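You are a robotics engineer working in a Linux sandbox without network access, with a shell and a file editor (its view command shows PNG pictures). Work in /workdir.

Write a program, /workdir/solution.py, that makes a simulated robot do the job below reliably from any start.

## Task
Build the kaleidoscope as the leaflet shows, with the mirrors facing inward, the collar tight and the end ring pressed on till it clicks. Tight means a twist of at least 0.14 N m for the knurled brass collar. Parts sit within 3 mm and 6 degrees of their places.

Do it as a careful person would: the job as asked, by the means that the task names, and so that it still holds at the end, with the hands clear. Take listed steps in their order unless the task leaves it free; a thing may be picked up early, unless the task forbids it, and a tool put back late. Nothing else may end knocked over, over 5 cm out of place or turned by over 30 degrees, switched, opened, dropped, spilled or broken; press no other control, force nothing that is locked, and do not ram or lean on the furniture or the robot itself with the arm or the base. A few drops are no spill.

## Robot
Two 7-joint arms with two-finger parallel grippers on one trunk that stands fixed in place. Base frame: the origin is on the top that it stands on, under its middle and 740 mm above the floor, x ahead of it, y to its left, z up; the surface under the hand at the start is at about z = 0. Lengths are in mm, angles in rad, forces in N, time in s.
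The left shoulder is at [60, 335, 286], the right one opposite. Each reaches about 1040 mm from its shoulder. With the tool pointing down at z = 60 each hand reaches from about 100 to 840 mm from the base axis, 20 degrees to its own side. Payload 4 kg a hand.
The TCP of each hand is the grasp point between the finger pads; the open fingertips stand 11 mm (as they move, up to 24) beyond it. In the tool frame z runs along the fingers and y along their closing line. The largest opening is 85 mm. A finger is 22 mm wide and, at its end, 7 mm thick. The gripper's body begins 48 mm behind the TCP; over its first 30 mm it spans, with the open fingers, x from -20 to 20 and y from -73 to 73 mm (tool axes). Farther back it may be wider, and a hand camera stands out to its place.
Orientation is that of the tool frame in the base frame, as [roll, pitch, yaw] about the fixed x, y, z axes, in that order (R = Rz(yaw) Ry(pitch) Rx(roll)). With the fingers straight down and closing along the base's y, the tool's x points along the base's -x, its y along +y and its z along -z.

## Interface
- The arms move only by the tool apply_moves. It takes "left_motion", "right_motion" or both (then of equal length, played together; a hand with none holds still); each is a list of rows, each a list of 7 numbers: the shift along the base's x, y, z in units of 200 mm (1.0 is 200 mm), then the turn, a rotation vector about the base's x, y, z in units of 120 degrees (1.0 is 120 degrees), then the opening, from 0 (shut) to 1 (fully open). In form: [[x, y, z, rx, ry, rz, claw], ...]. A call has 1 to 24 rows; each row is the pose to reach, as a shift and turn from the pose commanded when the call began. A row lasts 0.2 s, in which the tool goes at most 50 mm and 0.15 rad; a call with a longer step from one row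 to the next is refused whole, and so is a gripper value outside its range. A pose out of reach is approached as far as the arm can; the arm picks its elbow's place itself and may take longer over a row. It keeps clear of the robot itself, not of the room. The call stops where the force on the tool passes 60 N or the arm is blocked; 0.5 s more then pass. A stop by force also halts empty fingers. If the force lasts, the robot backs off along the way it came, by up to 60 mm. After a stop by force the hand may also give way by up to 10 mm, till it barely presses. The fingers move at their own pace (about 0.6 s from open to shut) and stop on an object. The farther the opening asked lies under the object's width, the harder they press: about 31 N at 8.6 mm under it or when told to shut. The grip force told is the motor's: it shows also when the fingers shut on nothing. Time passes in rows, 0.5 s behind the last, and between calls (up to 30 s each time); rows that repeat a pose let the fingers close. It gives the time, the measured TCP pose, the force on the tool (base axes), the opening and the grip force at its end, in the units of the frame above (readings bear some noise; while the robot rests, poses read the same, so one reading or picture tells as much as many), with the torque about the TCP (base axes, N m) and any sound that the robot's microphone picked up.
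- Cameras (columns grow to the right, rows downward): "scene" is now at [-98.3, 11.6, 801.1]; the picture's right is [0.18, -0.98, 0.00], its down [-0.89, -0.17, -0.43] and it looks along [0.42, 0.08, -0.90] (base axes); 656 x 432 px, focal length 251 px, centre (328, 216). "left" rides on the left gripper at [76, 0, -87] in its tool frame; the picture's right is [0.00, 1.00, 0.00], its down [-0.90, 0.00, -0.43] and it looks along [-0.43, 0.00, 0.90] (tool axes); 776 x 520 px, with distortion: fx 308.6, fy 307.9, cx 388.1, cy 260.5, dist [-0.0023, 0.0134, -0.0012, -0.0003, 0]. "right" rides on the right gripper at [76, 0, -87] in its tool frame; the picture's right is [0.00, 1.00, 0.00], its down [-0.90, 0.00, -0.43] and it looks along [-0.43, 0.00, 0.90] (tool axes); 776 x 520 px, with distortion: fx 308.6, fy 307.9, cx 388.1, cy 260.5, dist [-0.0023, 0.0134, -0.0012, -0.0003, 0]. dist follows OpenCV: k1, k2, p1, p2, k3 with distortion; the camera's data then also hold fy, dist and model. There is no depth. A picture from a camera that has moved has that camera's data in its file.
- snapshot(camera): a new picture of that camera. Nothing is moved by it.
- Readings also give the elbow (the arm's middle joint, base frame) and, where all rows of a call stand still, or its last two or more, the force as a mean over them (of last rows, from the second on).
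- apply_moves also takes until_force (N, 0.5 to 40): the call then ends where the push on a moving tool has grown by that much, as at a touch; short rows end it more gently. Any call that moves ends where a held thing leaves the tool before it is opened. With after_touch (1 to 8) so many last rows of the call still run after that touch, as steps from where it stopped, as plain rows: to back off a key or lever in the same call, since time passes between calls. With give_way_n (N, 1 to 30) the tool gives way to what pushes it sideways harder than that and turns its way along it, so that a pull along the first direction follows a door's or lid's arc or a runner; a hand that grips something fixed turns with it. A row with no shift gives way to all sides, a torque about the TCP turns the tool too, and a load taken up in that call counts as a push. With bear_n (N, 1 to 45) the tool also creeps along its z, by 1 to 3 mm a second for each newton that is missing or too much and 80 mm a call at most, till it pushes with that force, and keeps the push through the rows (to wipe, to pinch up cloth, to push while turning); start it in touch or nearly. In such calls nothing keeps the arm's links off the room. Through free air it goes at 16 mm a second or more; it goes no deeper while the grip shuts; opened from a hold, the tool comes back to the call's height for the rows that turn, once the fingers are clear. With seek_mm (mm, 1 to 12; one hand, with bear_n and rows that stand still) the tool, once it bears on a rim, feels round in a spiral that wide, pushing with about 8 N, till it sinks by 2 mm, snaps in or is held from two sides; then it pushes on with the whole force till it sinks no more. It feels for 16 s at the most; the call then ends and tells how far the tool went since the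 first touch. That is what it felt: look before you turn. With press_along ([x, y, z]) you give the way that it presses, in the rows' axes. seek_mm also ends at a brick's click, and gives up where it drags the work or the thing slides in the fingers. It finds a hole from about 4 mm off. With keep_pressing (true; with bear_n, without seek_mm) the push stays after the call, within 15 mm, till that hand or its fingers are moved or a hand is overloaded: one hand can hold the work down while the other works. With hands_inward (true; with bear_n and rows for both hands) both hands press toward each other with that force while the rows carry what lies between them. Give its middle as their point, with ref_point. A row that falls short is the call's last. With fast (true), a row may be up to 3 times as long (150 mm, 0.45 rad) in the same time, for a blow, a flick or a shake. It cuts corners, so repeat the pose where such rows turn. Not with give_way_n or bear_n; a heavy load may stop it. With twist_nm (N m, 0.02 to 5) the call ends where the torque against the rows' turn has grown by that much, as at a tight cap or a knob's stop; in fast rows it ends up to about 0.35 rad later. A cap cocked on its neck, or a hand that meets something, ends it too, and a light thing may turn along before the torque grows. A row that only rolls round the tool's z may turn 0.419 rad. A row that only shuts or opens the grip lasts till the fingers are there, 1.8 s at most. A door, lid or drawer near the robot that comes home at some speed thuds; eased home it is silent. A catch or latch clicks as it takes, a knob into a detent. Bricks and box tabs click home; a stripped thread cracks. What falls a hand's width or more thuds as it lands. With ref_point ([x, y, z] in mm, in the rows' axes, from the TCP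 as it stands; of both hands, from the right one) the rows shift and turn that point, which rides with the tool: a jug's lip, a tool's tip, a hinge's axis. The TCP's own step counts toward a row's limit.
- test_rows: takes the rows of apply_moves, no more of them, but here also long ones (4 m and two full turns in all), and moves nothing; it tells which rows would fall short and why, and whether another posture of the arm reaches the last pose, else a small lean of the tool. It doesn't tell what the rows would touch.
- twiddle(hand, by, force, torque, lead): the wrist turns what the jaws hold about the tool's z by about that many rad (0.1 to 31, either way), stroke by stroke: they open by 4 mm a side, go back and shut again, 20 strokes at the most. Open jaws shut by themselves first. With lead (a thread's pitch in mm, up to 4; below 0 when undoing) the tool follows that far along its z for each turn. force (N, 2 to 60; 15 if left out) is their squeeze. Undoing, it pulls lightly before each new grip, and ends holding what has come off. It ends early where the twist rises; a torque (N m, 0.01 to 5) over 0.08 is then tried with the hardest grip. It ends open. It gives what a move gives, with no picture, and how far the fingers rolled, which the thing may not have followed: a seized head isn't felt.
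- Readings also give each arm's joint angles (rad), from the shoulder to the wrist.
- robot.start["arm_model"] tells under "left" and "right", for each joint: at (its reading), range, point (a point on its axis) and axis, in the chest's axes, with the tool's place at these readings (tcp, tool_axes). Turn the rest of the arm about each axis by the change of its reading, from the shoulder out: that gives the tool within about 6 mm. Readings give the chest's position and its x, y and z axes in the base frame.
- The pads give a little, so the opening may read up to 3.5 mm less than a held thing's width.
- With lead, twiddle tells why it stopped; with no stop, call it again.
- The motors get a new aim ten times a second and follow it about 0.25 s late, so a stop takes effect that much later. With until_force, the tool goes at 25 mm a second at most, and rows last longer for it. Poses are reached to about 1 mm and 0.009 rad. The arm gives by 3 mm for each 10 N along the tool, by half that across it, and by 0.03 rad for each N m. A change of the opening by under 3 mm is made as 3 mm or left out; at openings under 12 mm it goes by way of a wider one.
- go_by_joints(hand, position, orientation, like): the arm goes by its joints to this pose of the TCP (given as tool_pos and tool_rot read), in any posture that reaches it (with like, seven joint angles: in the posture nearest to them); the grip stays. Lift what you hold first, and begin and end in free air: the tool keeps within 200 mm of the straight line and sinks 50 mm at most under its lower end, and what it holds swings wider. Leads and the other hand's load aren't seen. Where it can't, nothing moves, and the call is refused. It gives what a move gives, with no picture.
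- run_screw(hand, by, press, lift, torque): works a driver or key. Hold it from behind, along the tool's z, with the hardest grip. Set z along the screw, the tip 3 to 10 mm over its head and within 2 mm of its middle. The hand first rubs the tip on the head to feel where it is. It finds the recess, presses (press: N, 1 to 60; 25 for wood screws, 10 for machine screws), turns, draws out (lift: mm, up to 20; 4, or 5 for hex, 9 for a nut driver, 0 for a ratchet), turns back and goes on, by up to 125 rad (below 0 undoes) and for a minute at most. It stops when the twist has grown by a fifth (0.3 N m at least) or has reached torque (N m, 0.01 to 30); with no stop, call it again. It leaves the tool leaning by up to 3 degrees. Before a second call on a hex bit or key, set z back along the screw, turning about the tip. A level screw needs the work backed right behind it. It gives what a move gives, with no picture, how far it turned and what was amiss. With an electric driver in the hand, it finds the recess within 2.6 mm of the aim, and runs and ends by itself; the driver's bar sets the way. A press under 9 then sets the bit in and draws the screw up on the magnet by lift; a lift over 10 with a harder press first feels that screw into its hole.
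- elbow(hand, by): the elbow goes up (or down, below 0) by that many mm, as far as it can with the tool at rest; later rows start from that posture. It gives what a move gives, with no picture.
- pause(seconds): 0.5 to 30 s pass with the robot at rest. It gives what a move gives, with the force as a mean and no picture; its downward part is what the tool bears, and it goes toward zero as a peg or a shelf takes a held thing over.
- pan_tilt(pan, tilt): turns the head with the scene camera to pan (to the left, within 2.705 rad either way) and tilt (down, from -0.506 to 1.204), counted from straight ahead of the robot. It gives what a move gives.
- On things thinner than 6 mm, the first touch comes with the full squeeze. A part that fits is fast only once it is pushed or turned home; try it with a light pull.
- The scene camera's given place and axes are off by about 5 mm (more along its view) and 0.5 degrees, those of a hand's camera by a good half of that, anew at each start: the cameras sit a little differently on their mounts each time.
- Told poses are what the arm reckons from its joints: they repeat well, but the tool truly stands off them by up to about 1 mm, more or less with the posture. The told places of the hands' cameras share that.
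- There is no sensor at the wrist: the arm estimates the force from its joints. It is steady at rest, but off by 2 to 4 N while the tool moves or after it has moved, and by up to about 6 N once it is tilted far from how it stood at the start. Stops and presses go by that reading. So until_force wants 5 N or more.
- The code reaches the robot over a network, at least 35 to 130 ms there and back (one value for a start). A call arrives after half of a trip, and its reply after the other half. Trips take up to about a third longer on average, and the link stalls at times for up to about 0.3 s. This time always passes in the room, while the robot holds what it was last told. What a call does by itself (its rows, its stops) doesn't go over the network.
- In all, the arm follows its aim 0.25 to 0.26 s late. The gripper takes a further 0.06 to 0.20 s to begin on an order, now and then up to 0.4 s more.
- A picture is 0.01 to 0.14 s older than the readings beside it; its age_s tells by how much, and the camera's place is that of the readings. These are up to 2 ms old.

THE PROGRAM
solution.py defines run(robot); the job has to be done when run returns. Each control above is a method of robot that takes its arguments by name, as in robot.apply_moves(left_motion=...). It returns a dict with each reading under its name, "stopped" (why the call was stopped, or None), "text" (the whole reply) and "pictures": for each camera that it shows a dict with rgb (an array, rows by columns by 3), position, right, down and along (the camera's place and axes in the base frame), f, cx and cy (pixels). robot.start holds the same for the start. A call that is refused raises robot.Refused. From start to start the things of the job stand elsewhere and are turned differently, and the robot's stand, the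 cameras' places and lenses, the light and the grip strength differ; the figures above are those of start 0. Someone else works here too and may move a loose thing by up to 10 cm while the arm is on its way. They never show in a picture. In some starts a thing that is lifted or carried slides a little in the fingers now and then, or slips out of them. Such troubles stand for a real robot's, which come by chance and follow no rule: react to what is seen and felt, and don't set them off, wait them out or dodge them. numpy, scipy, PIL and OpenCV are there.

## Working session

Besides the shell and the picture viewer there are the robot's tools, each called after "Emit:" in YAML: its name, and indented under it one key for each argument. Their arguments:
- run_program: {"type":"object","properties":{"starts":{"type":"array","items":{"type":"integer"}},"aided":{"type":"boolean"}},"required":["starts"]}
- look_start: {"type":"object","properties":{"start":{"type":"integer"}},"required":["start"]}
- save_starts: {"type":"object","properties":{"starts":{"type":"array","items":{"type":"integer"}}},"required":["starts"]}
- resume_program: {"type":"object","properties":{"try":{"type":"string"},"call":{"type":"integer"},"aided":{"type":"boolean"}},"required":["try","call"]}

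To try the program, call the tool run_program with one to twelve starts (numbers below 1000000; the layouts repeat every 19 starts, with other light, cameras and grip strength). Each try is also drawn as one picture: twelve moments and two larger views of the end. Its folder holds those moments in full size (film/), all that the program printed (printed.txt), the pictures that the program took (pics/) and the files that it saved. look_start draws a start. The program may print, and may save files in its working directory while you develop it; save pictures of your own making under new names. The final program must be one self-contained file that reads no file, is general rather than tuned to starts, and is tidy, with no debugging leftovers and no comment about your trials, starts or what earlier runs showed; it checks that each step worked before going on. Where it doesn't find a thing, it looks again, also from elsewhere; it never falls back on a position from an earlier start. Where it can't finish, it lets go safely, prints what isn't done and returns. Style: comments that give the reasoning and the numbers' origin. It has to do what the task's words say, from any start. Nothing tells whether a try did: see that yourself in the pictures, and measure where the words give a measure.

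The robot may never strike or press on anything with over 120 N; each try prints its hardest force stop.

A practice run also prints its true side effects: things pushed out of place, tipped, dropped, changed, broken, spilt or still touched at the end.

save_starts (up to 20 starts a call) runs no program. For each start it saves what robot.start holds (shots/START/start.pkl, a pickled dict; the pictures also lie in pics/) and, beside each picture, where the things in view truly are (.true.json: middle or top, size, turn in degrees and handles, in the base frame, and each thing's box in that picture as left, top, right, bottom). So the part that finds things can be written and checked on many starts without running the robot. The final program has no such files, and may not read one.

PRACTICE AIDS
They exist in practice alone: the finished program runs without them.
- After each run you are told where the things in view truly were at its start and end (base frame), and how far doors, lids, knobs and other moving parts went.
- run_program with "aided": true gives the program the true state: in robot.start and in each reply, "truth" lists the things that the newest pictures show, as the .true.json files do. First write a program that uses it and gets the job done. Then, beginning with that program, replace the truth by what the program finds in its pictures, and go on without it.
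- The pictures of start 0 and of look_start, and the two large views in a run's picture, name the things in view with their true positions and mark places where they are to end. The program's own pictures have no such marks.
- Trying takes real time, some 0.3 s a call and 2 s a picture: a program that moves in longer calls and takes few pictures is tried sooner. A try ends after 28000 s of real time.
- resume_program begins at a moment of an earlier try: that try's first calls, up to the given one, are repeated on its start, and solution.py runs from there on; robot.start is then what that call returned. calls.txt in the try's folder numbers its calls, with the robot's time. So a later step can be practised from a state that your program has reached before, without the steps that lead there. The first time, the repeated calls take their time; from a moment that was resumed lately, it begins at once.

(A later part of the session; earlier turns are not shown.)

```bash
cd /workdir; cut -c1-210 runs/020*/printed.txt | head -300
```

```text
    find_board (array([ 195., -295.]), np.float64(0.0), np.float32(1.4237065)) [0.5s]
    plan_mirror left cost 16 pick 90 put 150 slot 60 
    plan_mirror left cost 54 pick -90 put 90 slot 180 
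    plan_mirror left cost 62 pick -90 put 210 slot 300 
    plan_mirror right cost 27 pick 90 put 150 slot 60 
    plan_mirror right cost inf pick 90 put 270 slot 180 
    plan_mirror right cost 51 pick -90 put 210 slot 300 
#1 R t3 n6 [ 242.8 -499.9  392.5] az-30.0 tl-0.2 roll-167 q7 -171 sw6 F [-1.8, 0.1, 0.1] w 85.2
    make_way MOVED 
#2 L t6 n10 [ 221.1 -295.2  275.5] az0.1 tl0.2 roll-104 q7 106 sw1 F [-0.2, 0.0, 0.9] w 85.2
#3 snap left
    fit_round [ 189.49 -300.08  142.  ] q1.00 g-0.37 d [-5.51 -5.08] 
#4 L t7 n3 [ 250.3 -320.1  184.7] az0.0 tl0.0 roll-106 q7 107 sw0 F [0.3, 1.5, 2.0] w 85.2
#5 snap left
    fit_round [ 189.85 -300.56  142.  ] q1.00 g-0.31 d [ 0.36 -0.48] 
#6 L t8 n2 [ 211.2 -254.9  195.2] az-0.1 tl-0.1 roll-105 q7 107 sw2 F [-0.3, -0.8, 0.9] w 85.2
#7 snap left
    fit_round [ 189.67 -300.15  142.  ] q1.00 g-0.29 d [-0.18  0.41] 
#8 L t12 n14 [ 216.1 -225.8  225.8] az-254.8 tl-0.2 roll-1 q7 14 sw19 F [0.0, -0.8, 1.4] w 85.2
#9 snap left
    fit_round [ 191.1  -300.72  142.  ] q1.00 g-0.34 d [ 1.43 -0.57] 
#10 L t13 elbow [ 215.8 -225.4  225. ] az-254.9 tl-0.0 roll-1 q7 9 sw11 F [-0.7, 0.2, 1.0] w 85.2 left hand out of reach, approached as far as the arm can: row 1
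#11 L t17 n14 [ 183.  -328.2  184.2] az-150.0 tl-0.2 roll110 q7 -98 sw30 F [-0.3, 0.9, 0.7] w 85.2
#12 snap left
    fit_round [ 191.66 -299.47  142.  ] q1.00 g-0.32 d [0.55 1.25] 
#13 L t19 elbow [ 182.9 -328.4  184.9] az-150.1 tl-0.1 roll109 q7 -106 sw6 F [-0.8, 0.8, -0.1] w 85.2 left hand out of reach, approached as far as the arm can: row 1
#14 L t20 n3 [ 150.7 -293.7  282.6] az-150.0 tl11.9 roll106 q7 -104 sw2 F [-0.7, 0.5, -0.1] w 85.2
#15 snap left
    fit_round [ 191.3  -299.54  142.  ] q1.00 g-0.27 d [-0.35 -0.07] 
    calibrate [ 0.53  0.77 -0.45] [-1.54 -1.77 -1.44] [ 190.64 -300.12  142.  ] 0.12 
    slot_direction 60.34 
    plan_mirror left cost 9 pick 90 put 150 slot 60 
#16 L t24 n17 [ 195.1 -179.8  205.3] az-269.5 tl0.0 roll-14 q7 6 sw-12 F [-0.9, -0.9, 1.0] w 25.7
#17 snap left
    find_strip [-0.26 -0.5   0.  ] 
    shows_blue True 
#18 L t25 n2 [ 165.6 -195.   176.6] az-269.9 tl0.4 roll-11 q7 2 sw-13 F [0.5, 0.2, 1.1] w 25.7
#19 L t27 n7 uf6 [ 165.3 -195.9  151.4] az-269.9 tl0.3 roll-11 q7 2 sw-13 F [-0.1, 0.8, 2.3] w 25.7
    settle #19 err [-0.33  0.26 -0.09] 
#20 L t28 n1 [ 165.3 -195.8  151.2] az-269.9 tl0.3 roll-11 q7 2 sw-13 F [-0.2, 0.9, 2.3] w 2.8
#21 L t31 n9 [ 166.  -195.3  301.8] az-269.9 tl0.4 roll-11 q7 4 sw-14 F [-0.5, 0.2, 0.3] w 2.8
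#22 L t33 n9 [ 195.7 -291.   291.9] az-209.6 tl-0.2 roll48 q7 -49 sw-7 F [-0.3, 0.0, 0.7] w 2.8
#23 snap left
    strip_in_hand top [-0.23 -0.    9.2 ] -> (array([  0.22,   0.25, 132.19]), np.float64(0.2082976154866915)) 
    fit_round [ 190.5  -299.99  142.  ] q0.96 g-0.17 d [-0.14  0.13] 
#24 L t35 n8 uf5 [ 195.7 -289.9  277.7] az-209.7 tl-0.2 roll48 q7 -49 sw-7 F [-0.2, 0.4, 1.8] w 2.8
    settle #26 err [ 0.14 -0.14  0.51] 
#27 L t40 n12 uf5 [ 195.3 -289.6  270.2] az-209.7 tl-0.2 roll48 q7 -49 sw-7 F [-0.1, 0.6, 0.9] w 2.8
#28 L t45 n19 uf7 [ 195.7 -290.   177.7] az-209.7 tl-0.2 roll48 q7 -50 sw-6 F [0.9, 0.1, 0.8] w 2.8
#29 L t46 n1 [ 195.7 -290.1  178.6] az-209.7 tl-0.2 roll48 q7 -50 sw-6 F [0.5, 0.2, 0.5] w 13.9
#30 L t47 n1 [ 195.3 -289.7  208.5] az-209.7 tl-0.2 roll48 q7 -50 sw-6 F [-0.1, 0.3, 1.0] w 13.9
#31 snap left
    find_strip [-0.71  0.05  0.  ] 
    plan_mirror left cost 63 pick -90 put 90 slot 180 
#32 L t51 n16 [ 194.9 -146.   204.8] az-89.5 tl0.2 roll165 q7 -154 sw12 F [-1.1, 0.5, 0.6] w 24.8
#33 snap left
    find_strip [-0.39  0.81  0.  ] 
    shows_blue True 
#34 L t52 n2 [ 165.4 -130.3  176.5] az-89.7 tl0.0 roll167 q7 -156 sw11 F [-0.2, -0.2, 1.7] w 24.8
#35 L t54 n7 uf6 [ 165.  -129.3  151.3] az-89.7 tl-0.1 roll167 q7 -155 sw11 F [-0.3, 0.5, 0.9] w 24.8
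    settle #35 err [-0.6  -0.45 -0.19] 
#36 L t55 n1 [ 165.  -129.3  151.2] az-89.7 tl-0.1 roll167 q7 -155 sw11 F [-0.4, 0.6, 0.9] w 2.8
#37 L t58 n9 [ 165.2 -129.2  301.9] az-89.7 tl-0.5 roll167 q7 -159 sw10 F [0.5, 0.1, 0.4] w 2.8
#38 L t63 n22 [ 178. -287.  293.] az-254.4 tl-0.0 roll5 q7 -8 sw-13 F [0.3, 0.7, 0.2] w 2.8
#39 L t64 n2 [ 179.8 -301.   293.3] az-269.9 tl-0.0 roll-11 q7 8 sw-16 F [-1.3, 0.5, 2.3] w 2.8
#40 snap left
    strip_in_hand top [-0.6  0.   9.2] -> (array([ -0.39,  -0.42, 132.12]), np.float64(0.09959155067773363)) 
    fit_round [ 190.43 -300.12  142.  ] q0.78 g-0.25 d [-0.21  0.  ] 
#41 L t66 n9 uf5 [ 179.1 -300.6  277. ] az-269.7 tl0.0 roll-10 q7 7 sw-15 F [0.7, -0.2, 1.2] w 2.8
    settle #43 err [ 0.28  0.17 -0.22] 
#44 L t71 n12 uf5 [ 178.5 -300.4  269.3] az-269.7 tl0.0 roll-10 q7 7 sw-15 F [-0.5, 0.8, 1.6] w 2.8
#45 L t73 n19 uf7 [ 178.3 -300.2  249.6] az-269.7 tl0.0 roll-10 q7 6 sw-15 F [-0.3, -0.6, 1.0] w 2.8 left hand out of reach, approached as far as the arm can: row 5 (row 5: the arm would meet the other arm; sho
#46 L t74 n1 [ 178.2 -300.2  249.8] az-269.7 tl0.0 roll-10 q7 6 sw-15 F [-0.3, -0.7, 1.2] w 13.9
#47 L t74 n1 [ 178.4 -300.   279.3] az-269.8 tl-0.0 roll-10 q7 7 sw-15 F [-0.9, 0.1, 0.7] w 13.9
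#48 snap left
    find_strip [0.33 0.19 0.  ] 
    plan_mirror left cost 69 pick -90 put 210 slot 300 
#49 L t80 n22 [192.9 -99.7 211.2] az-104.7 tl0.4 roll148 q7 -138 sw9 F [0.4, -0.1, 1.3] w 24.8
#50 L t80 n2 [194.3 -81.  205. ] az-89.8 tl-0.2 roll162 q7 -151 sw10 F [-0.6, 0.1, 1.6] w 24.8
#51 snap left
    find_strip [-0.19  1.28  0.  ] 
    shows_blue True 
#52 L t82 n2 [165.7 -65.2 176.7] az-89.5 tl0.1 roll166 q7 -154 sw9 F [0.8, 0.4, 1.9] w 24.8
#53 L t83 n7 uf6 [165.4 -65.  151.1] az-89.5 tl0.0 roll166 q7 -153 sw9 F [-0.2, 0.4, 1.6] w 24.8
    settle #53 err [-0.08 -0.2  -0.39] 
#54 L t84 n1 [165.4 -64.9 150.9] az-89.5 tl0.0 roll166 q7 -153 sw9 F [-0.1, 0.3, 1.7] w 2.8
#55 L t87 n9 [165.5 -64.9 301.7] az-89.5 tl0.0 roll166 q7 -158 sw8 F [0.5, -0.2, -0.2] w 2.8
#56 L t89 n9 [ 196.8 -310.2  292.8] az-150.1 tl-0.1 roll108 q7 -106 sw6 F [0.1, 0.2, 1.8] w 2.8
#57 snap left
    strip_in_hand top [-0.18  0.    8.9 ] -> (array([  0.36,   0.18, 132.73]), np.float64(0.25169273476697507)) 
    fit_round [ 190.67 -300.2   142.  ] q0.76 g-0.14 d [ 0.03 -0.08] 
#60 L t94 n8 uf5 [ 195.4 -309.7  277.7] az-149.4 tl-0.1 roll109 q7 -106 sw7 F [0.5, -0.1, 0.6] w 2.8
    settle #66 err [ 0.04 -0.08  0.08] 
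#67 L t104 n12 uf5 [ 195.6 -309.6  269.6] az-149.4 tl-0.1 roll109 q7 -106 sw7 F [-0.2, 0.2, 1.1] w 2.8
#68 L t108 n19 uf7 [ 195.5 -309.2  178.2] az-149.4 tl-0.1 roll109 q7 -104 sw8 F [0.3, 0.2, 1.7] w 2.8
#69 L t110 n1 [ 195.6 -309.4  179. ] az-149.4 tl-0.1 roll109 q7 -104 sw8 F [0.5, 0.4, 2.2] w 13.9
#70 L t110 n1 [ 195.7 -309.7  208.6] az-149.4 tl-0.1 roll109 q7 -105 sw7 F [-0.4, 0.5, 0.8] w 13.9
#71 snap left
    find_strip [-0.5  -0.07  0.  ] 
    plan_part collar cost 9 left tilt 0 pick 225 put 75 
#72 L t113 n8 [ 269.  -129.7   90.9] az-134.7 tl-0.2 roll111 q7 -100 sw9 F [-1.8, 0.2, 2.1] w 71.9
#73 snap left
    spot collar [ 270.92 -129.94   20.  ] q0.95 g-0.32 board [ 81.28 169.7   20.  ] 
#74 L t116 n10 uf6 [ 270.9 -129.6   45.6] az-134.7 tl-0.2 roll111 q7 -99 sw8 F [-0.2, 1.6, 1.8] w 71.9
    settle #74 err [-0.26 -0.29 -0.16] 
#75 L t117 n1 [ 271.1 -129.9   46. ] az-134.7 tl-0.1 roll111 q7 -99 sw9 F [-0.3, 0.8, 2.0] w 56.1
#76 L t118 n3 [ 270.9 -129.7   90.8] az-134.7 tl-0.1 roll111 q7 -100 sw9 F [-0.6, -0.1, 0.0] w 56.1
#77 L t123 n20 [ 201.9 -256.6  205.4] az75.1 tl0.3 roll-28 q7 19 sw-18 F [0.2, 0.8, -1.3] w 56.1
#78 snap left
    fit_round [ 190.66 -300.12  142.  ] q0.86 g-0.23 d [0.02 0.  ] 
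    fit_held q0.90 d [ 1.78 -0.88 -4.21] tilt 1.4 
#79 L t124 n2 [ 190.5 -300.7  191.3] az75.3 tl-0.0 roll-26 q7 19 sw-20 F [-0.6, 0.5, 0.3] w 56.1
    settle #84 err [-0.18 -0.13 -0.1 ] 
#85 L t135 n24 uf8 [ 189.9 -300.4  165.8] az75.3 tl-0.1 roll-26 q7 18 sw-19 F [-0.5, 0.3, 1.7] w 56.1 TOUCH
    land_part bottom 139.8 (landing 139.5) 
#86 L t136 n1 [ 190.7 -300.2  165.6] az75.3 tl-0.1 roll-26 q7 18 sw-19 F [-0.4, 0.8, 1.0] w 66.3
#87 L t142 n22 [ 191.  -299.8  165.6] az-125.0 tl-0.0 roll133 q7 -128 sw8 F [-0.2, 0.4, 0.1] w 70.4
#88 L t142 n1 [ 190.4 -300.2  164.6] az-118.7 tl0.0 roll140 q7 -134 sw9 F [0.4, 0.0, -0.2] w 70.4
#89 L t151 twiddle [ 190.4 -299.8  165. ] az-268.8 tl0.1 roll-10 q7 4 sw-17 F [0.4, 0.6, 0.6] w 70.1 fingers rolled: 2.618 strokes: 2
#90 L t156 n21 [ 190.4 -300.3  164.5] az-118.2 tl0.3 roll140 q7 -134 sw10 F [0.5, 0.0, 0.5] w 69.8
#91 L t164 twiddle [ 190.5 -299.3  163.6] az-268.1 tl0.1 roll-10 q7 3 sw-16 F [0.6, -0.1, 1.0] w 70.4 fingers rolled: 2.618 strokes: 2
#92 L t169 n20 [ 191.  -299.8  163.9] az-118.2 tl-0.4 roll140 q7 -134 sw10 F [-0.7, 0.4, 0.0] w 70.4
#93 L t178 twiddle [ 190.1 -300.2  163.9] az-268.2 tl0.4 roll-10 q7 4 sw-15 F [0.1, -0.7, 1.7] w 70.4 fingers rolled: 2.618 strokes: 2
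#94 L t182 n20 [ 190.9 -299.8  162.8] az-118.2 tl-0.2 roll140 q7 -134 sw10 F [-0.4, 0.8, 1.3] w 70.4
#95 L t191 twiddle [ 190.3 -300.1  162.3] az-268.2 tl0.0 roll-10 q7 4 sw-16 F [0.1, -0.4, 0.3] w 69.8 fingers rolled: 2.618 strokes: 2
#96 L t196 n20 [ 190.3 -300.1  162.4] az-118.5 tl0.2 roll140 q7 -134 sw10 F [0.2, -0.3, 1.6] w 69.8
#97 L t204 twiddle [ 190.2 -300.4  162.6] az-268.7 tl-0.2 roll-10 q7 4 sw-16 F [-0.1, -0.6, 0.7] w 70.4 fingers rolled: 2.618 strokes: 2
#98 L t209 n21 [ 190.6 -300.1  162. ] az-118.1 tl0.3 roll140 q7 -134 sw10 F [0.7, 0.5, 0.7] w 70.4
#99 L t218 twiddle [ 190.2 -299.8  161.6] az-268.2 tl0.0 roll-10 q7 4 sw-16 F [-0.1, 0.6, 0.3] w 70.4 fingers rolled: 2.618 strokes: 2
#100 L t222 n20 [ 190.7 -300.1  161.6] az-118.4 tl-0.2 roll140 q7 -134 sw11 F [-0.1, -0.3, 0.3] w 70.4
#101 L t231 twiddle [ 189.8 -300.   161.2] az-268.2 tl-0.0 roll-10 q7 4 sw-15 F [-0.9, -0.3, 1.3] w 69.8 fingers rolled: 2.618 strokes: 2
#102 L t236 n20 [ 190.8 -300.2  159.9] az-118.4 tl0.3 roll140 q7 -133 sw10 F [0.3, 1.0, 1.2] w 69.8
#103 L t248 twiddle [ 190.1 -300.   160.2] az-150.3 tl0.2 roll108 q7 -104 sw5 F [-0.3, 0.8, 2.1] w 70.4 fingers rolled: 0.367 strokes: 2 stopped: the twist at the wrist rose to the torque asked for
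#104 L t250 n5 [ 190.2 -299.9  161. ] az-118.4 tl0.2 roll140 q7 -134 sw10 F [0.2, -0.2, 1.5] w 70.4
#105 L t261 twiddle [ 190.7 -299.2  160.6] az-126.8 tl0.1 roll131 q7 -126 sw9 F [0.1, 0.0, 0.9] w 69.8 fingers rolled: 0.035 strokes: 2 stopped: the twist at the wrist rose to the torque asked for
#106 L t263 n3 [ 174.5 -322.   213.5] az-126.9 tl0.1 roll133 q7 -129 sw8 F [-0.2, -0.7, 0.9] w 69.8 left hand out of reach, approached as far as the arm can: row 3 (row 3: the arm would meet the other arm; shor
#107 snap left
    fit_round [ 190.59 -299.97  135.  ] q0.60 g-0.29 d [-0.07  0.15] 
    plan_part clear pane cost 32 left tilt 15 pick 225 put 195 
#108 L t264 n6 [ 174.4 -321.8  213.4] az-126.9 tl0.2 roll133 q7 -129 sw9 F [-0.1, -0.8, 0.7] w 60.5 left hand out of reach, approached as far as the arm can: row 1 (row 1: the arm would meet the other arm; shor
Stopped at clear pane: the left hand fell short of its goal. Not done: clear pane, chip dish, frosted pane, end ring.
#109 L t265 n1 [ 174.6 -321.   229.8] az-126.9 tl0.1 roll133 q7 -129 sw8 F [-0.4, -0.8, 1.4] w 60.5
#110 L t267 n6 [ 149.9 -180.9  290.1] az-126.9 tl0.3 roll133 q7 -128 sw6 F [0.4, -1.3, 0.6] w 60.5
```

```bash
cd /workdir; wc -l src/*.py; cat src/00_head.py src/05_parts.py src/10_view.py
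```

```text
   41 src/00_head.py
   48 src/05_parts.py
   59 src/10_view.py
   46 src/20_board.py
  263 src/30_arm.py
  159 src/40_space.py
  139 src/50_fit.py
  147 src/55_spot.py
  453 src/60_job.py
   68 src/95_dev.py
 1423 total
from typing import NamedTuple

import cv2
import numpy as np
from scipy.ndimage import gaussian_filter1d
from scipy.optimize import least_squares
from scipy.spatial.transform import Rotation

UP = np.array([0.0, 0.0, 1.0])
BOARD_TOP = 20.0
BOARD_X, BOARD_Y = (-60.0, 130.0), (-280.0, 280.0)
RIM_Z, RIM_R = 142.0, 21.35
SLOT_RADIUS = 11.3
MIRROR_LENGTH, MIRROR_HALF, MIRROR_TOP = 122.0, 14.0, 142.0
RACK_X, RACK_YS, RACK_TOP = -25.0, (105.0, 170.0, 235.0), 50.0
SLOT_AIM = 11.5
MIRROR_SEATED, MIRROR_GRIP = 154.0, 15.0
PITCH, TIGHT = 1.5, 0.3
HOVER = 45.0
CAMERA = np.array([76.0, 0.0, -87.0])


def unit(degrees):
    """The level unit vector at this azimuth."""
    a = np.radians(degrees)
    return np.stack([np.cos(a), np.sin(a), 0 * a], -1)


def turn(degrees):
    """The rotation about the vertical by this angle."""
    c, s = np.cos(np.radians(degrees)), np.sin(np.radians(degrees))
    return np.array([[c, -s, 0], [s, c, 0], [0, 0, 1.0]])


def wrap(degrees):
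    return (degrees + 180) % 360 - 180


def azimuth(v):
    return np.degrees(np.arctan2(v[1], v[0]))


class Edge(NamedTuple):
    """A circular edge of a round thing."""
    radius: float
    height: float  # over the thing's bottom
    arc: str = "all"  # or only the "near" or "far" half, where it is the thing's silhouette
    sense: tuple = None  # colour weights that rise outward across it; None: any change of colour


class Part(NamedTuple):
    """A round part of the kit. Sizes are measured on the parts; places are in the board's frame."""
    name: str
    width: float
    height: float
    home: tuple  # where the board presents it: the first place to look
    marks: tuple  # rings (from radius, to radius, shade) that tell it from above
    edges: tuple  # its outline on the board and in the hand
    pinch: float  # height at which the pads hold it
    depth: float  # how far the fingertips' lowest corner reaches below that
    landing: float  # height of its bottom over the table when it meets the barrel's stack
    seat: float  # the same when it is fully home
    seated: tuple  # its outline there


BRASS = (1, 0.6, -0.6)
GREEN = (-1, 1.5, -0.5)
LIGHTER, DARKER = (0.6, 0.6, 0.6), (-0.6, -0.6, -0.6)
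RIM = (Edge(RIM_R, 0, "all", BRASS),)

COLLAR = Part("collar", 56, 30, (80, 170, 20), ((0, 11, "dark"), (19, 25, "brass"), (19, 25, "brass")),
              (Edge(16.8, 22.5, "all", BRASS), Edge(28.1, 0.9, "near", (-1, -0.3, 1.3))),
              16, 10, 139.5, 135.0, (Edge(16.8, 22.5, "all", BRASS),))
CLEAR = Part("clear pane", 44, 3, (-20, -115, 38), ((15, 21, "glass"), (15, 21, "glass"), (26, 31, "not glass")),
             (Edge(22, 2.9, "far", (0, -1, 0)), Edge(22, 0.4, "near", (0, -1, 0))),
             1.5, 3.0, 166.5, 157.3, (Edge(22.2, 2.2, "all", (0.5, -1, -0.5)), Edge(17, 0, "all", (1, 0, -1))))
DISH = Part("chip dish", 50.5, 16.4, (-20, -210, 20), ((0, 12, "chips"), (20, 24, "dark"), (20, 24, "grey")),
            (Edge(25.2, 16.4, "far", LIGHTER), Edge(18.8, 14.2, "near", DARKER), Edge(18.8, 2.3, "far", DARKER)),
            11, 4.5, 160.5, 160.5,
            (Edge(25.2, 16.4, "far", LIGHTER), Edge(18.8, 14.2, "near", DARKER), Edge(18.8, 2.3, "far", DARKER)))
FROSTED = Part("frosted pane", 44, 4, (70, -115, 38), ((0, 19, "white"), (0, 19, "white"), (27, 32, "not white")),
               (Edge(22.1, 3.2, "far", DARKER), Edge(22.1, 0.1, "near", DARKER)),
               2, 3.2, 178.2, 175.0, (Edge(21.7, 4.1, "all", DARKER),))
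RING = Part("end ring", 57, 23.4, (70, -210, 20), ((0, 10, "not red"), (20, 27, "red"), (20, 27, "red")),
            (Edge(28.7, 23.3, "far", (-1.5, 1.5, 0)), Edge(28.8, 0, "near", (-1.5, 1.5, 0)),
             Edge(17.9, 23.3, "all", (1.5, -0.7, 0))),
            16, 9, 161.3, 160.0,
            (Edge(18, 23.4, "near", DARKER), Edge(18, 20.7, "far", DARKER), Edge(28.6, 23.4, "far", (-1, 2, 0))))
ROUND_PARTS = (COLLAR, CLEAR, DISH, FROSTED, RING)

class View:
    """A picture with its camera. `mount` corrects the told camera pose (shift, turn; camera axes)."""

    def __init__(self, picture, mount=np.zeros(6)):
        self.rgb = picture["rgb"].astype(np.float32)
        # The told axes are rounded, so take the nearest true rotation.
        u, _, vt = np.linalg.svd(np.array([picture[k] for k in ("right", "down", "along")], float).T)
        self.told = np.array(picture["position"], float), u @ vt
        self.focal = np.array([picture["f"], picture.get("fy", picture["f"])], float)
        self.centre = np.array([picture["cx"], picture["cy"]], float)
        self.dist = np.array(picture.get("dist", [0] * 5), float)
        self.remount(mount)

    def remount(self, mount):
        place, axes = self.told
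        self.place = place + axes @ mount[:3]
        self.axes = axes @ Rotation.from_rotvec(mount[3:]).as_matrix()
        return self

    def rays(self, points):
        """Directions to these points in the camera's axes; they do not depend on a later remount."""
        return (points - self.place) @ self.axes

    def on_level(self, rays, z):
        d = rays @ self.axes.T
        return self.place + d * ((z - self.place[2]) / d[..., 2:])

    def pixels(self, points):
        d = self.rays(np.asarray(points, float))
        depth = np.maximum(d[..., 2], 1e-3)
        x, y = np.clip(d[..., 0] / depth, -3, 3), np.clip(d[..., 1] / depth, -3, 3)
        k1, k2, p1, p2, k3 = self.dist
        r = x * x + y * y
        gain = 1 + np.minimum(r, 3) * (k1 + np.minimum(r, 3) * (k2 + k3 * np.minimum(r, 3)))
        x, y = x * gain + 2 * p1 * x * y + p2 * (r + 2 * x * x), y * gain + p1 * (r + 2 * y * y) + 2 * p2 * x * y
        return np.stack([x, y], -1) * self.focal + self.centre

    def shows(self, points):
        uv = self.pixels(points)
        return ((uv >= 2) & (uv <= np.array(self.rgb.shape[1::-1]) - 3)).all(-1)

    def colours(self, points):
        """The colours at a 2-D array of base-frame points."""
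        uv = self.pixels(points).astype(np.float32)
        return np.maximum(cv2.remap(self.rgb, uv[..., 0], uv[..., 1], cv2.INTER_CUBIC,
                                    borderMode=cv2.BORDER_REPLICATE), 0)


def logs(colours):
    """Log colours: light and colour cast become offsets. The 8 keeps the grain of dark pixels small."""
    return np.log(colours + 8)


def level_grid(centre, yaw, xs, ys, z):
    """Points [i, j] at xs[i], ys[j] in axes turned by yaw about `centre`, at height z."""
    return (np.array([centre[0], centre[1], z])
            + xs[:, None, None] * unit(yaw) + ys[None, :, None] * unit(yaw + 90))
```

```bash
cd /workdir; cat src/20_board.py src/30_arm.py
```

```text
def board_outline():
    """Points along the board's edge with their outward normals, in the board's frame."""
    (x0, x1), (y0, y1) = BOARD_X, BOARD_Y
    sides = [((x, y, BOARD_TOP), (n, 0, 0)) for x, n in ((x0, -1), (x1, 1)) for y in np.arange(y0 + 10, y1, 10)]
    ends = [((x, y, BOARD_TOP), (0, n, 0)) for y, n in ((y0, -1), (y1, 1)) for x in np.arange(x0 + 10, x1, 10)]
    return np.array(sides + ends, float).transpose(1, 0, 2)


def warmth(colours):
    """High on the bright yellow wood, low on the dark grey mat."""
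    return logs(colours) @ np.array([1.5, 0.0, -1.0], np.float32)


def find_board(view):
    """Barrel place, board yaw and a score (0..2) from a picture of the whole table.

    Every place and yaw is scored by the mat-to-wood step along the board's outline, plus the red of
    a barrel standing at that place, which also tells the board's two ends apart.
    """
    cell = 5.0
    span = np.arange(-1100, 1101, cell)
    yaws = np.arange(0, 360, 2.0)
    flat = level_grid((0, 0), 0, span, span, BOARD_TOP)
    wood = np.where(view.shows(flat), warmth(view.colours(flat)), np.nan).astype(np.float32)
    red = 0
    for z in (65, 85, 105, 125):
        axis = flat + (z - BOARD_TOP) * UP
        red = red + np.clip(logs(view.colours(axis)) @ [1, -1.5, 0.5] - 0.2, 0, 0.5) * view.shows(axis) / 2
    red = cv2.GaussianBlur(red.astype(np.float32), (0, 0), 2)
    cells = np.argwhere(red > 0.3)
    if not len(cells):
        return None, None, 0.0
    cells = cells[np.argsort(-red[tuple(cells.T)])[:1500]]
    points, normals = board_outline()[:, ::2, :2]
    wood = np.pad(wood, 70, constant_values=np.nan)
    best = (None, None, 0.0)
    for yaw in yaws:
        inner, outer = (np.round((points + d * normals) @ turn(yaw)[:2, :2].T / cell).astype(int) + 70
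                        + cells[:, None] for d in (-9, 9))
        step = wood[outer[..., 0], outer[..., 1]] - wood[inner[..., 0], inner[..., 1]]
        score = np.clip(np.nan_to_num(step) / 0.5, -0.5, 1).mean(1) * 1.5 + red[tuple(cells.T)] * 0.5
        k = np.argmax(score)
        if score[k] > best[2]:
            best = (span[cells[k]], yaw, score[k])
    return best

class Trouble(Exception):
    """The job cannot go on; the text says why."""


class Miss(Trouble):
    """One attempt at a part failed and the hand is empty; the step may start over."""


def tool_axes(az, tilt=0.0):
    """Tool pointing down, its camera looking along azimuth `az`; `tilt` leans the wrist to the camera's side."""
    c, s = np.cos(np.radians(tilt)), np.sin(np.radians(tilt))
    return turn(az) @ np.array([[-c, 0, s], [0, 1, 0], [-s, 0, -c]])


def viewpoint(target, az, tilt, ahead, left, below):
    """The tool pose from which the camera has `target` so far ahead (along az), to its left and below it."""
    camera = target - ahead * unit(az) - left * unit(az + 90) + below * UP
    return camera - tool_axes(az, tilt) @ CAMERA, az, tilt


def moved(pose, shift):
    return pose[0] + shift, pose[1], pose[2]


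def fingertip(opening):
    """How far the fingertips stand beyond the TCP: the pads swing on 57 mm links (11 mm open, 24 shut)."""
    return np.sqrt(57.1 ** 2 - (opening / 2 - 5) ** 2) - 32.5


def hand_balls(opening):
    """Balls (x, y, z, radius; tool axes) that cover fingers, knuckles, body, wrist and cameras."""
    tip, half = fingertip(opening), opening / 2
    side = [(x, half + 4, tip - back, 5) for x in (-7, 7) for back in (5, 17, 29)]
    side += [(0, half + 14, tip - 45, 14), (0, half / 2 + 32, -42, 16), (0, 45 + half / 5, -62, 20), (55, 30, -162, 22)]
    middle = [(0, 0, -82, 38), (0, 0, -120, 42), (52, 0, -120, 22), (80, 0, -100, 24), (55, 0, -165, 24)]
    middle += [(0, 0, z, 45) for z in (-170, -215, -260, -310)]
    return np.array(side + [(x, -y, z, r) for x, y, z, r in side] + middle, float)


class Arm:
    """One arm: its readings, its reach, and moves given as absolute poses."""

    def __init__(self, rig, name):
        self.rig, self.name = rig, name
        self.mount = None
        self.load = np.zeros((0, 4))  # balls that cover what is in the fingers, in tool axes
        self.opening = min(85.0, self.width)
        self.random = np.random.default_rng(0)
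        model = rig.robot.start["arm_model"][name]
        chest = np.array(rig.reply["chest position"], float)
        joints = chest + np.array(model["point"]) @ np.array(rig.reply["chest axes"])
        tcp = chest + np.array(model["tcp"]) @ np.array(rig.reply["chest axes"])
        self.shoulder = np.array([*joints[0, :2], joints[1, 2]])
        self.upper, self.fore, self.hand = np.linalg.norm(np.diff([*joints[1::2], tcp], axis=0), axis=1)
        # The elbow's limit sets how near the wrist can come to the shoulder.
        self.nearest = np.sqrt(self.upper ** 2 + self.fore ** 2
                               + 2 * self.upper * self.fore * np.cos(model["range"][3][1]))
        self.wrist_limit, self.roll_limit = (np.degrees(model["range"][j][1]) for j in (5, 6))
        self.roll_sign = np.sign(np.dot(model["axis"][6], np.cross(*self.axes[:, :2].T)))

    def read(self, what):
        return np.array(self.rig.reply[f"{self.name}_{what}"], float)

    @property
    def place(self):
        return self.read("tool_pos")

    @property
    def axes(self):
        return Rotation.from_euler("xyz", self.read("tool_rot")).as_matrix()

    @property
    def width(self):
        return float(self.read("grip_width"))

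    @property
    def az(self):
        return azimuth(self.axes[:, 1]) - 90

    @property
    def tilt(self):
        return np.degrees(np.arcsin(np.clip(-self.axes[2, 0], -1, 1)))

    @property
    def pose(self):
        return self.place, self.az, self.tilt

    def wrist(self, place, az, tilt):
        return place - self.hand * tool_axes(az, tilt)[:, 2]

    def roll(self, place, az, tilt):
        """The last joint's angle with the elbow upright: 0 when the camera looks back at the arm's foot."""
        return wrap(az - azimuth(self.wrist(place, az, tilt) - self.shoulder) - 180)

    def elbow_circle(self, wrist):
        """Middle of the circle on which the elbow can lie, and its upward and sideways radii."""
        line = wrist - self.shoulder
        d = np.linalg.norm(line)
        out = (self.upper ** 2 - self.fore ** 2 + d * d) / (2 * d)
        up = UP - line * line[2] / d ** 2
        up *= np.sqrt(max(self.upper ** 2 - out ** 2, 1)) / np.linalg.norm(up)
        return self.shoulder + line * out / d, up, np.cross(line / d, up)

    @property
    def swivel(self):
        """How far the elbow now leans from upright (rad); ordinary moves about keep this angle."""
        middle, up, side = self.elbow_circle(self.wrist(*self.pose))
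        elbow = self.read("elbow") - middle
        return np.arctan2(elbow @ side, elbow @ up)

    def reach(self, place, az, tilt):
        """The margin to the joints' limits at this pose, scaled to count like a gap in mm."""
        wrist = self.wrist(place, az, tilt)
        line = wrist - self.shoulder
        d = np.linalg.norm(line)
        middle, up, _ = self.elbow_circle(wrist)
        forearm = wrist - middle - up
        bend = np.degrees(np.arccos(forearm @ tool_axes(az, tilt)[:, 2] / np.linalg.norm(forearm)))
        # A wrist right over the foot is singular, so it stays 100 mm away from the foot's axis.
        return min(2.5 * (d - self.nearest), 1.5 * (self.upper + self.fore - 3 - d), np.linalg.norm(line[:2]) - 100,
                   2 * (self.wrist_limit - bend))

    def balls(self, pose, opening, swivel):
        """Balls that cover the hand, and balls that cover the forearm and upper arm, at this pose."""
        place, az, tilt = pose
        hand = np.vstack([hand_balls(opening), self.load])
        hand[:, :3] = place + hand[:, :3] @ tool_axes(az, tilt).T
        wrist = self.wrist(*pose)
        middle, up, side = self.elbow_circle(wrist)
        elbow = middle + up * np.cos(swivel) + side * np.sin(swivel)
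        share = np.linspace(0, 1, 7)[1:, None]
        links = np.vstack([wrist + share * (elbow - wrist), elbow + share * (self.shoulder - elbow)])
        return hand, np.c_[links, np.full(len(links), 50.0)]

    def rows(self, steps, **options):
        """One call; each step is (shift in mm, turn in rad) from the pose now commanded."""
        motion = [[*map(float, np.divide(shift, 200)), *map(float, np.divide(spin, np.radians(120))),
                   min(1.0, self.opening / 85)] for shift, spin in steps]
        reply = self.rig.call("apply_moves", **{f"{self.name}_motion": motion}, **options)
        # Fingers that were told to shut close fully once the part is gone; the thinnest part reads 2.6 mm.
        if len(self.load) and (self.width < 1.2 or abs(self.width - self.held_width) > 4):
            self.let_go(self.held_width + 10)
            raise Miss("it slipped out of the fingers")
        return reply

    def shift(self, shift, stride=30.0, **options):
        n = int(np.clip(np.ceil(np.linalg.norm(shift) / stride), 1, 24))
        return self.rows([(np.multiply(shift, i / n), np.zeros(3)) for i in range(1, n + 1)], **options)

    def feel(self, shift, stride=1.0, force=5.0):
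        """Moves till the push has grown by `force`; tells whether it touched.

        The stop comes 0.25 s late, so the stride (mm a row) sets how much harder it pushes: 4 N for each mm.
        """
        return self.shift(shift, stride, until_force=force)["stopped"] is not None

    def grip(self, opening):
        self.opening = opening
        self.rows([(np.zeros(3), np.zeros(3))])

    def hold(self, load):
        self.load, self.held_width = load, self.width

    def let_go(self, opening):
        self.load = self.load[:0]
        self.grip(opening)

    def path(self, stops):
        """Poses one row apart through these stops, never rolling through the last joint's limit."""
        poses = [self.pose]
        joints = np.degrees(self.read("joint angles"))
        # With the wrist bent the other way, the last joint reads half a turn off.
        true_roll = -self.roll_sign * joints[6] if joints[5] > 0 else self.roll(*self.pose)
        roll = true_roll + wrap(self.roll(*self.pose) - true_roll)
        for place, az, tilt in stops:
            place0, az0, tilt0 = poses[-1]
            swing = wrap(azimuth(self.wrist(place, az, tilt) - self.shoulder)
                         - azimuth(self.wrist(*poses[-1]) - self.shoulder))
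            spin = self.roll(place, az, tilt) - roll + swing
            roll = self.roll(place, az, tilt)
            # A row may hold 50 mm and 0.15 rad; 42 mm and 7.5 degrees leave room for the landing error.
            n = int(np.ceil(max(np.linalg.norm(place - place0) / 42, np.hypot(spin, tilt - tilt0) / 7.5) - 0.02))
            poses += [(place0 + (place - place0) * i / n, az0 + spin * i / n, tilt0 + (tilt - tilt0) * i / n)
                      for i in range(1, n + 1)]
        return poses[1:]

    def arc(self, swing, radius, z):
        """Stops, 30 degrees apart at most, that swing the hand round the arm's foot at this radius and height."""
        place, az, tilt = self.pose
        heading = azimuth(place - self.shoulder)
        return [(np.array([*(self.shoulder + radius * unit(heading + s))[:2], z]), az + s, tilt)
                for s in np.linspace(0, swing, int(abs(swing) // 30) + 2)]

    def follow(self, poses):
        """Moves through these poses in free air."""
        for first in range(0, len(poses), 22):
            place, axes = self.place, self.axes
            steps = [(p - place, Rotation.from_matrix(tool_axes(az, tilt) @ axes.T).as_rotvec())
                     for p, az, tilt in poses[first:first + 22]]
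            stopped = self.rows(steps)["stopped"]
            if stopped:
                raise Trouble(stopped)

    def go(self, *stops):
        self.follow(self.path(stops))

    def where(self, point):
        """Base-frame place of a point given in tool axes."""
        return self.place + self.axes @ point

    # A move lands up to 0.5 mm and 4 mrad off at random on each axis that it moves, and the readings show
    # by how much. So fine positioning approaches the goal anew until one landing is good enough.

    def level(self, az, tilt, tolerance=0.005):
        done, goals = np.zeros(3), []
        for _ in range(10):
            error = Rotation.from_matrix(tool_axes(az, tilt) @ self.axes.T).as_rotvec()
            wrong = np.abs(error) >= tolerance
            if not wrong.any():
                return
            goals.append(done + error)
            spin = (np.mean(goals, 0) - done) * wrong
            spin *= min(1, 0.1 / max(np.linalg.norm(spin), 1e-9))
            detour = self.random.choice([-1, 1], 3) * self.random.uniform(0.012, 0.025, 3) * wrong
            done += spin
            self.rows([(np.zeros(3), s) for s in (spin + detour, spin, spin)])

    def settle(self, point, goal, tolerance):
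        """Brings `point` (tool axes) to `goal`, within `tolerance` along each of the tool's axes."""
        done, goals = np.zeros(3), []
        for _ in range(25):
            error = goal - self.where(point)
            if (np.abs(error @ turn(self.az)) < tolerance).all():
                return
            goals.append(done + error)
            shift = np.mean(goals, 0) - done
            detour = self.random.choice([-1, 1], 3) * self.random.uniform(1.2, 2.0, 3)
            detour[2] = abs(detour[2])
            if abs(error[2]) < tolerance[2]:
                shift[2] = detour[2] = 0
            done += shift
            self.rows([(s, np.zeros(3)) for s in (shift + detour, shift, shift)])

    def look(self):
        picture = self.rig.call("snapshot", camera=self.name)["pictures"][self.name]
        return View(picture) if self.mount is None else View(picture, self.mount)


class Rig:
    """The robot with its latest readings."""

    def __init__(self, robot):
        self.robot, self.reply = robot, robot.start
        self.arms = [Arm(self, name) for name in ("left", "right")]

    def call(self, control, **arguments):
        reply = getattr(self.robot, control)(**arguments)
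        self.reply = {**self.reply, **reply}
        return reply

    def other(self, arm):
        return self.arms[arm is self.arms[0]]
```

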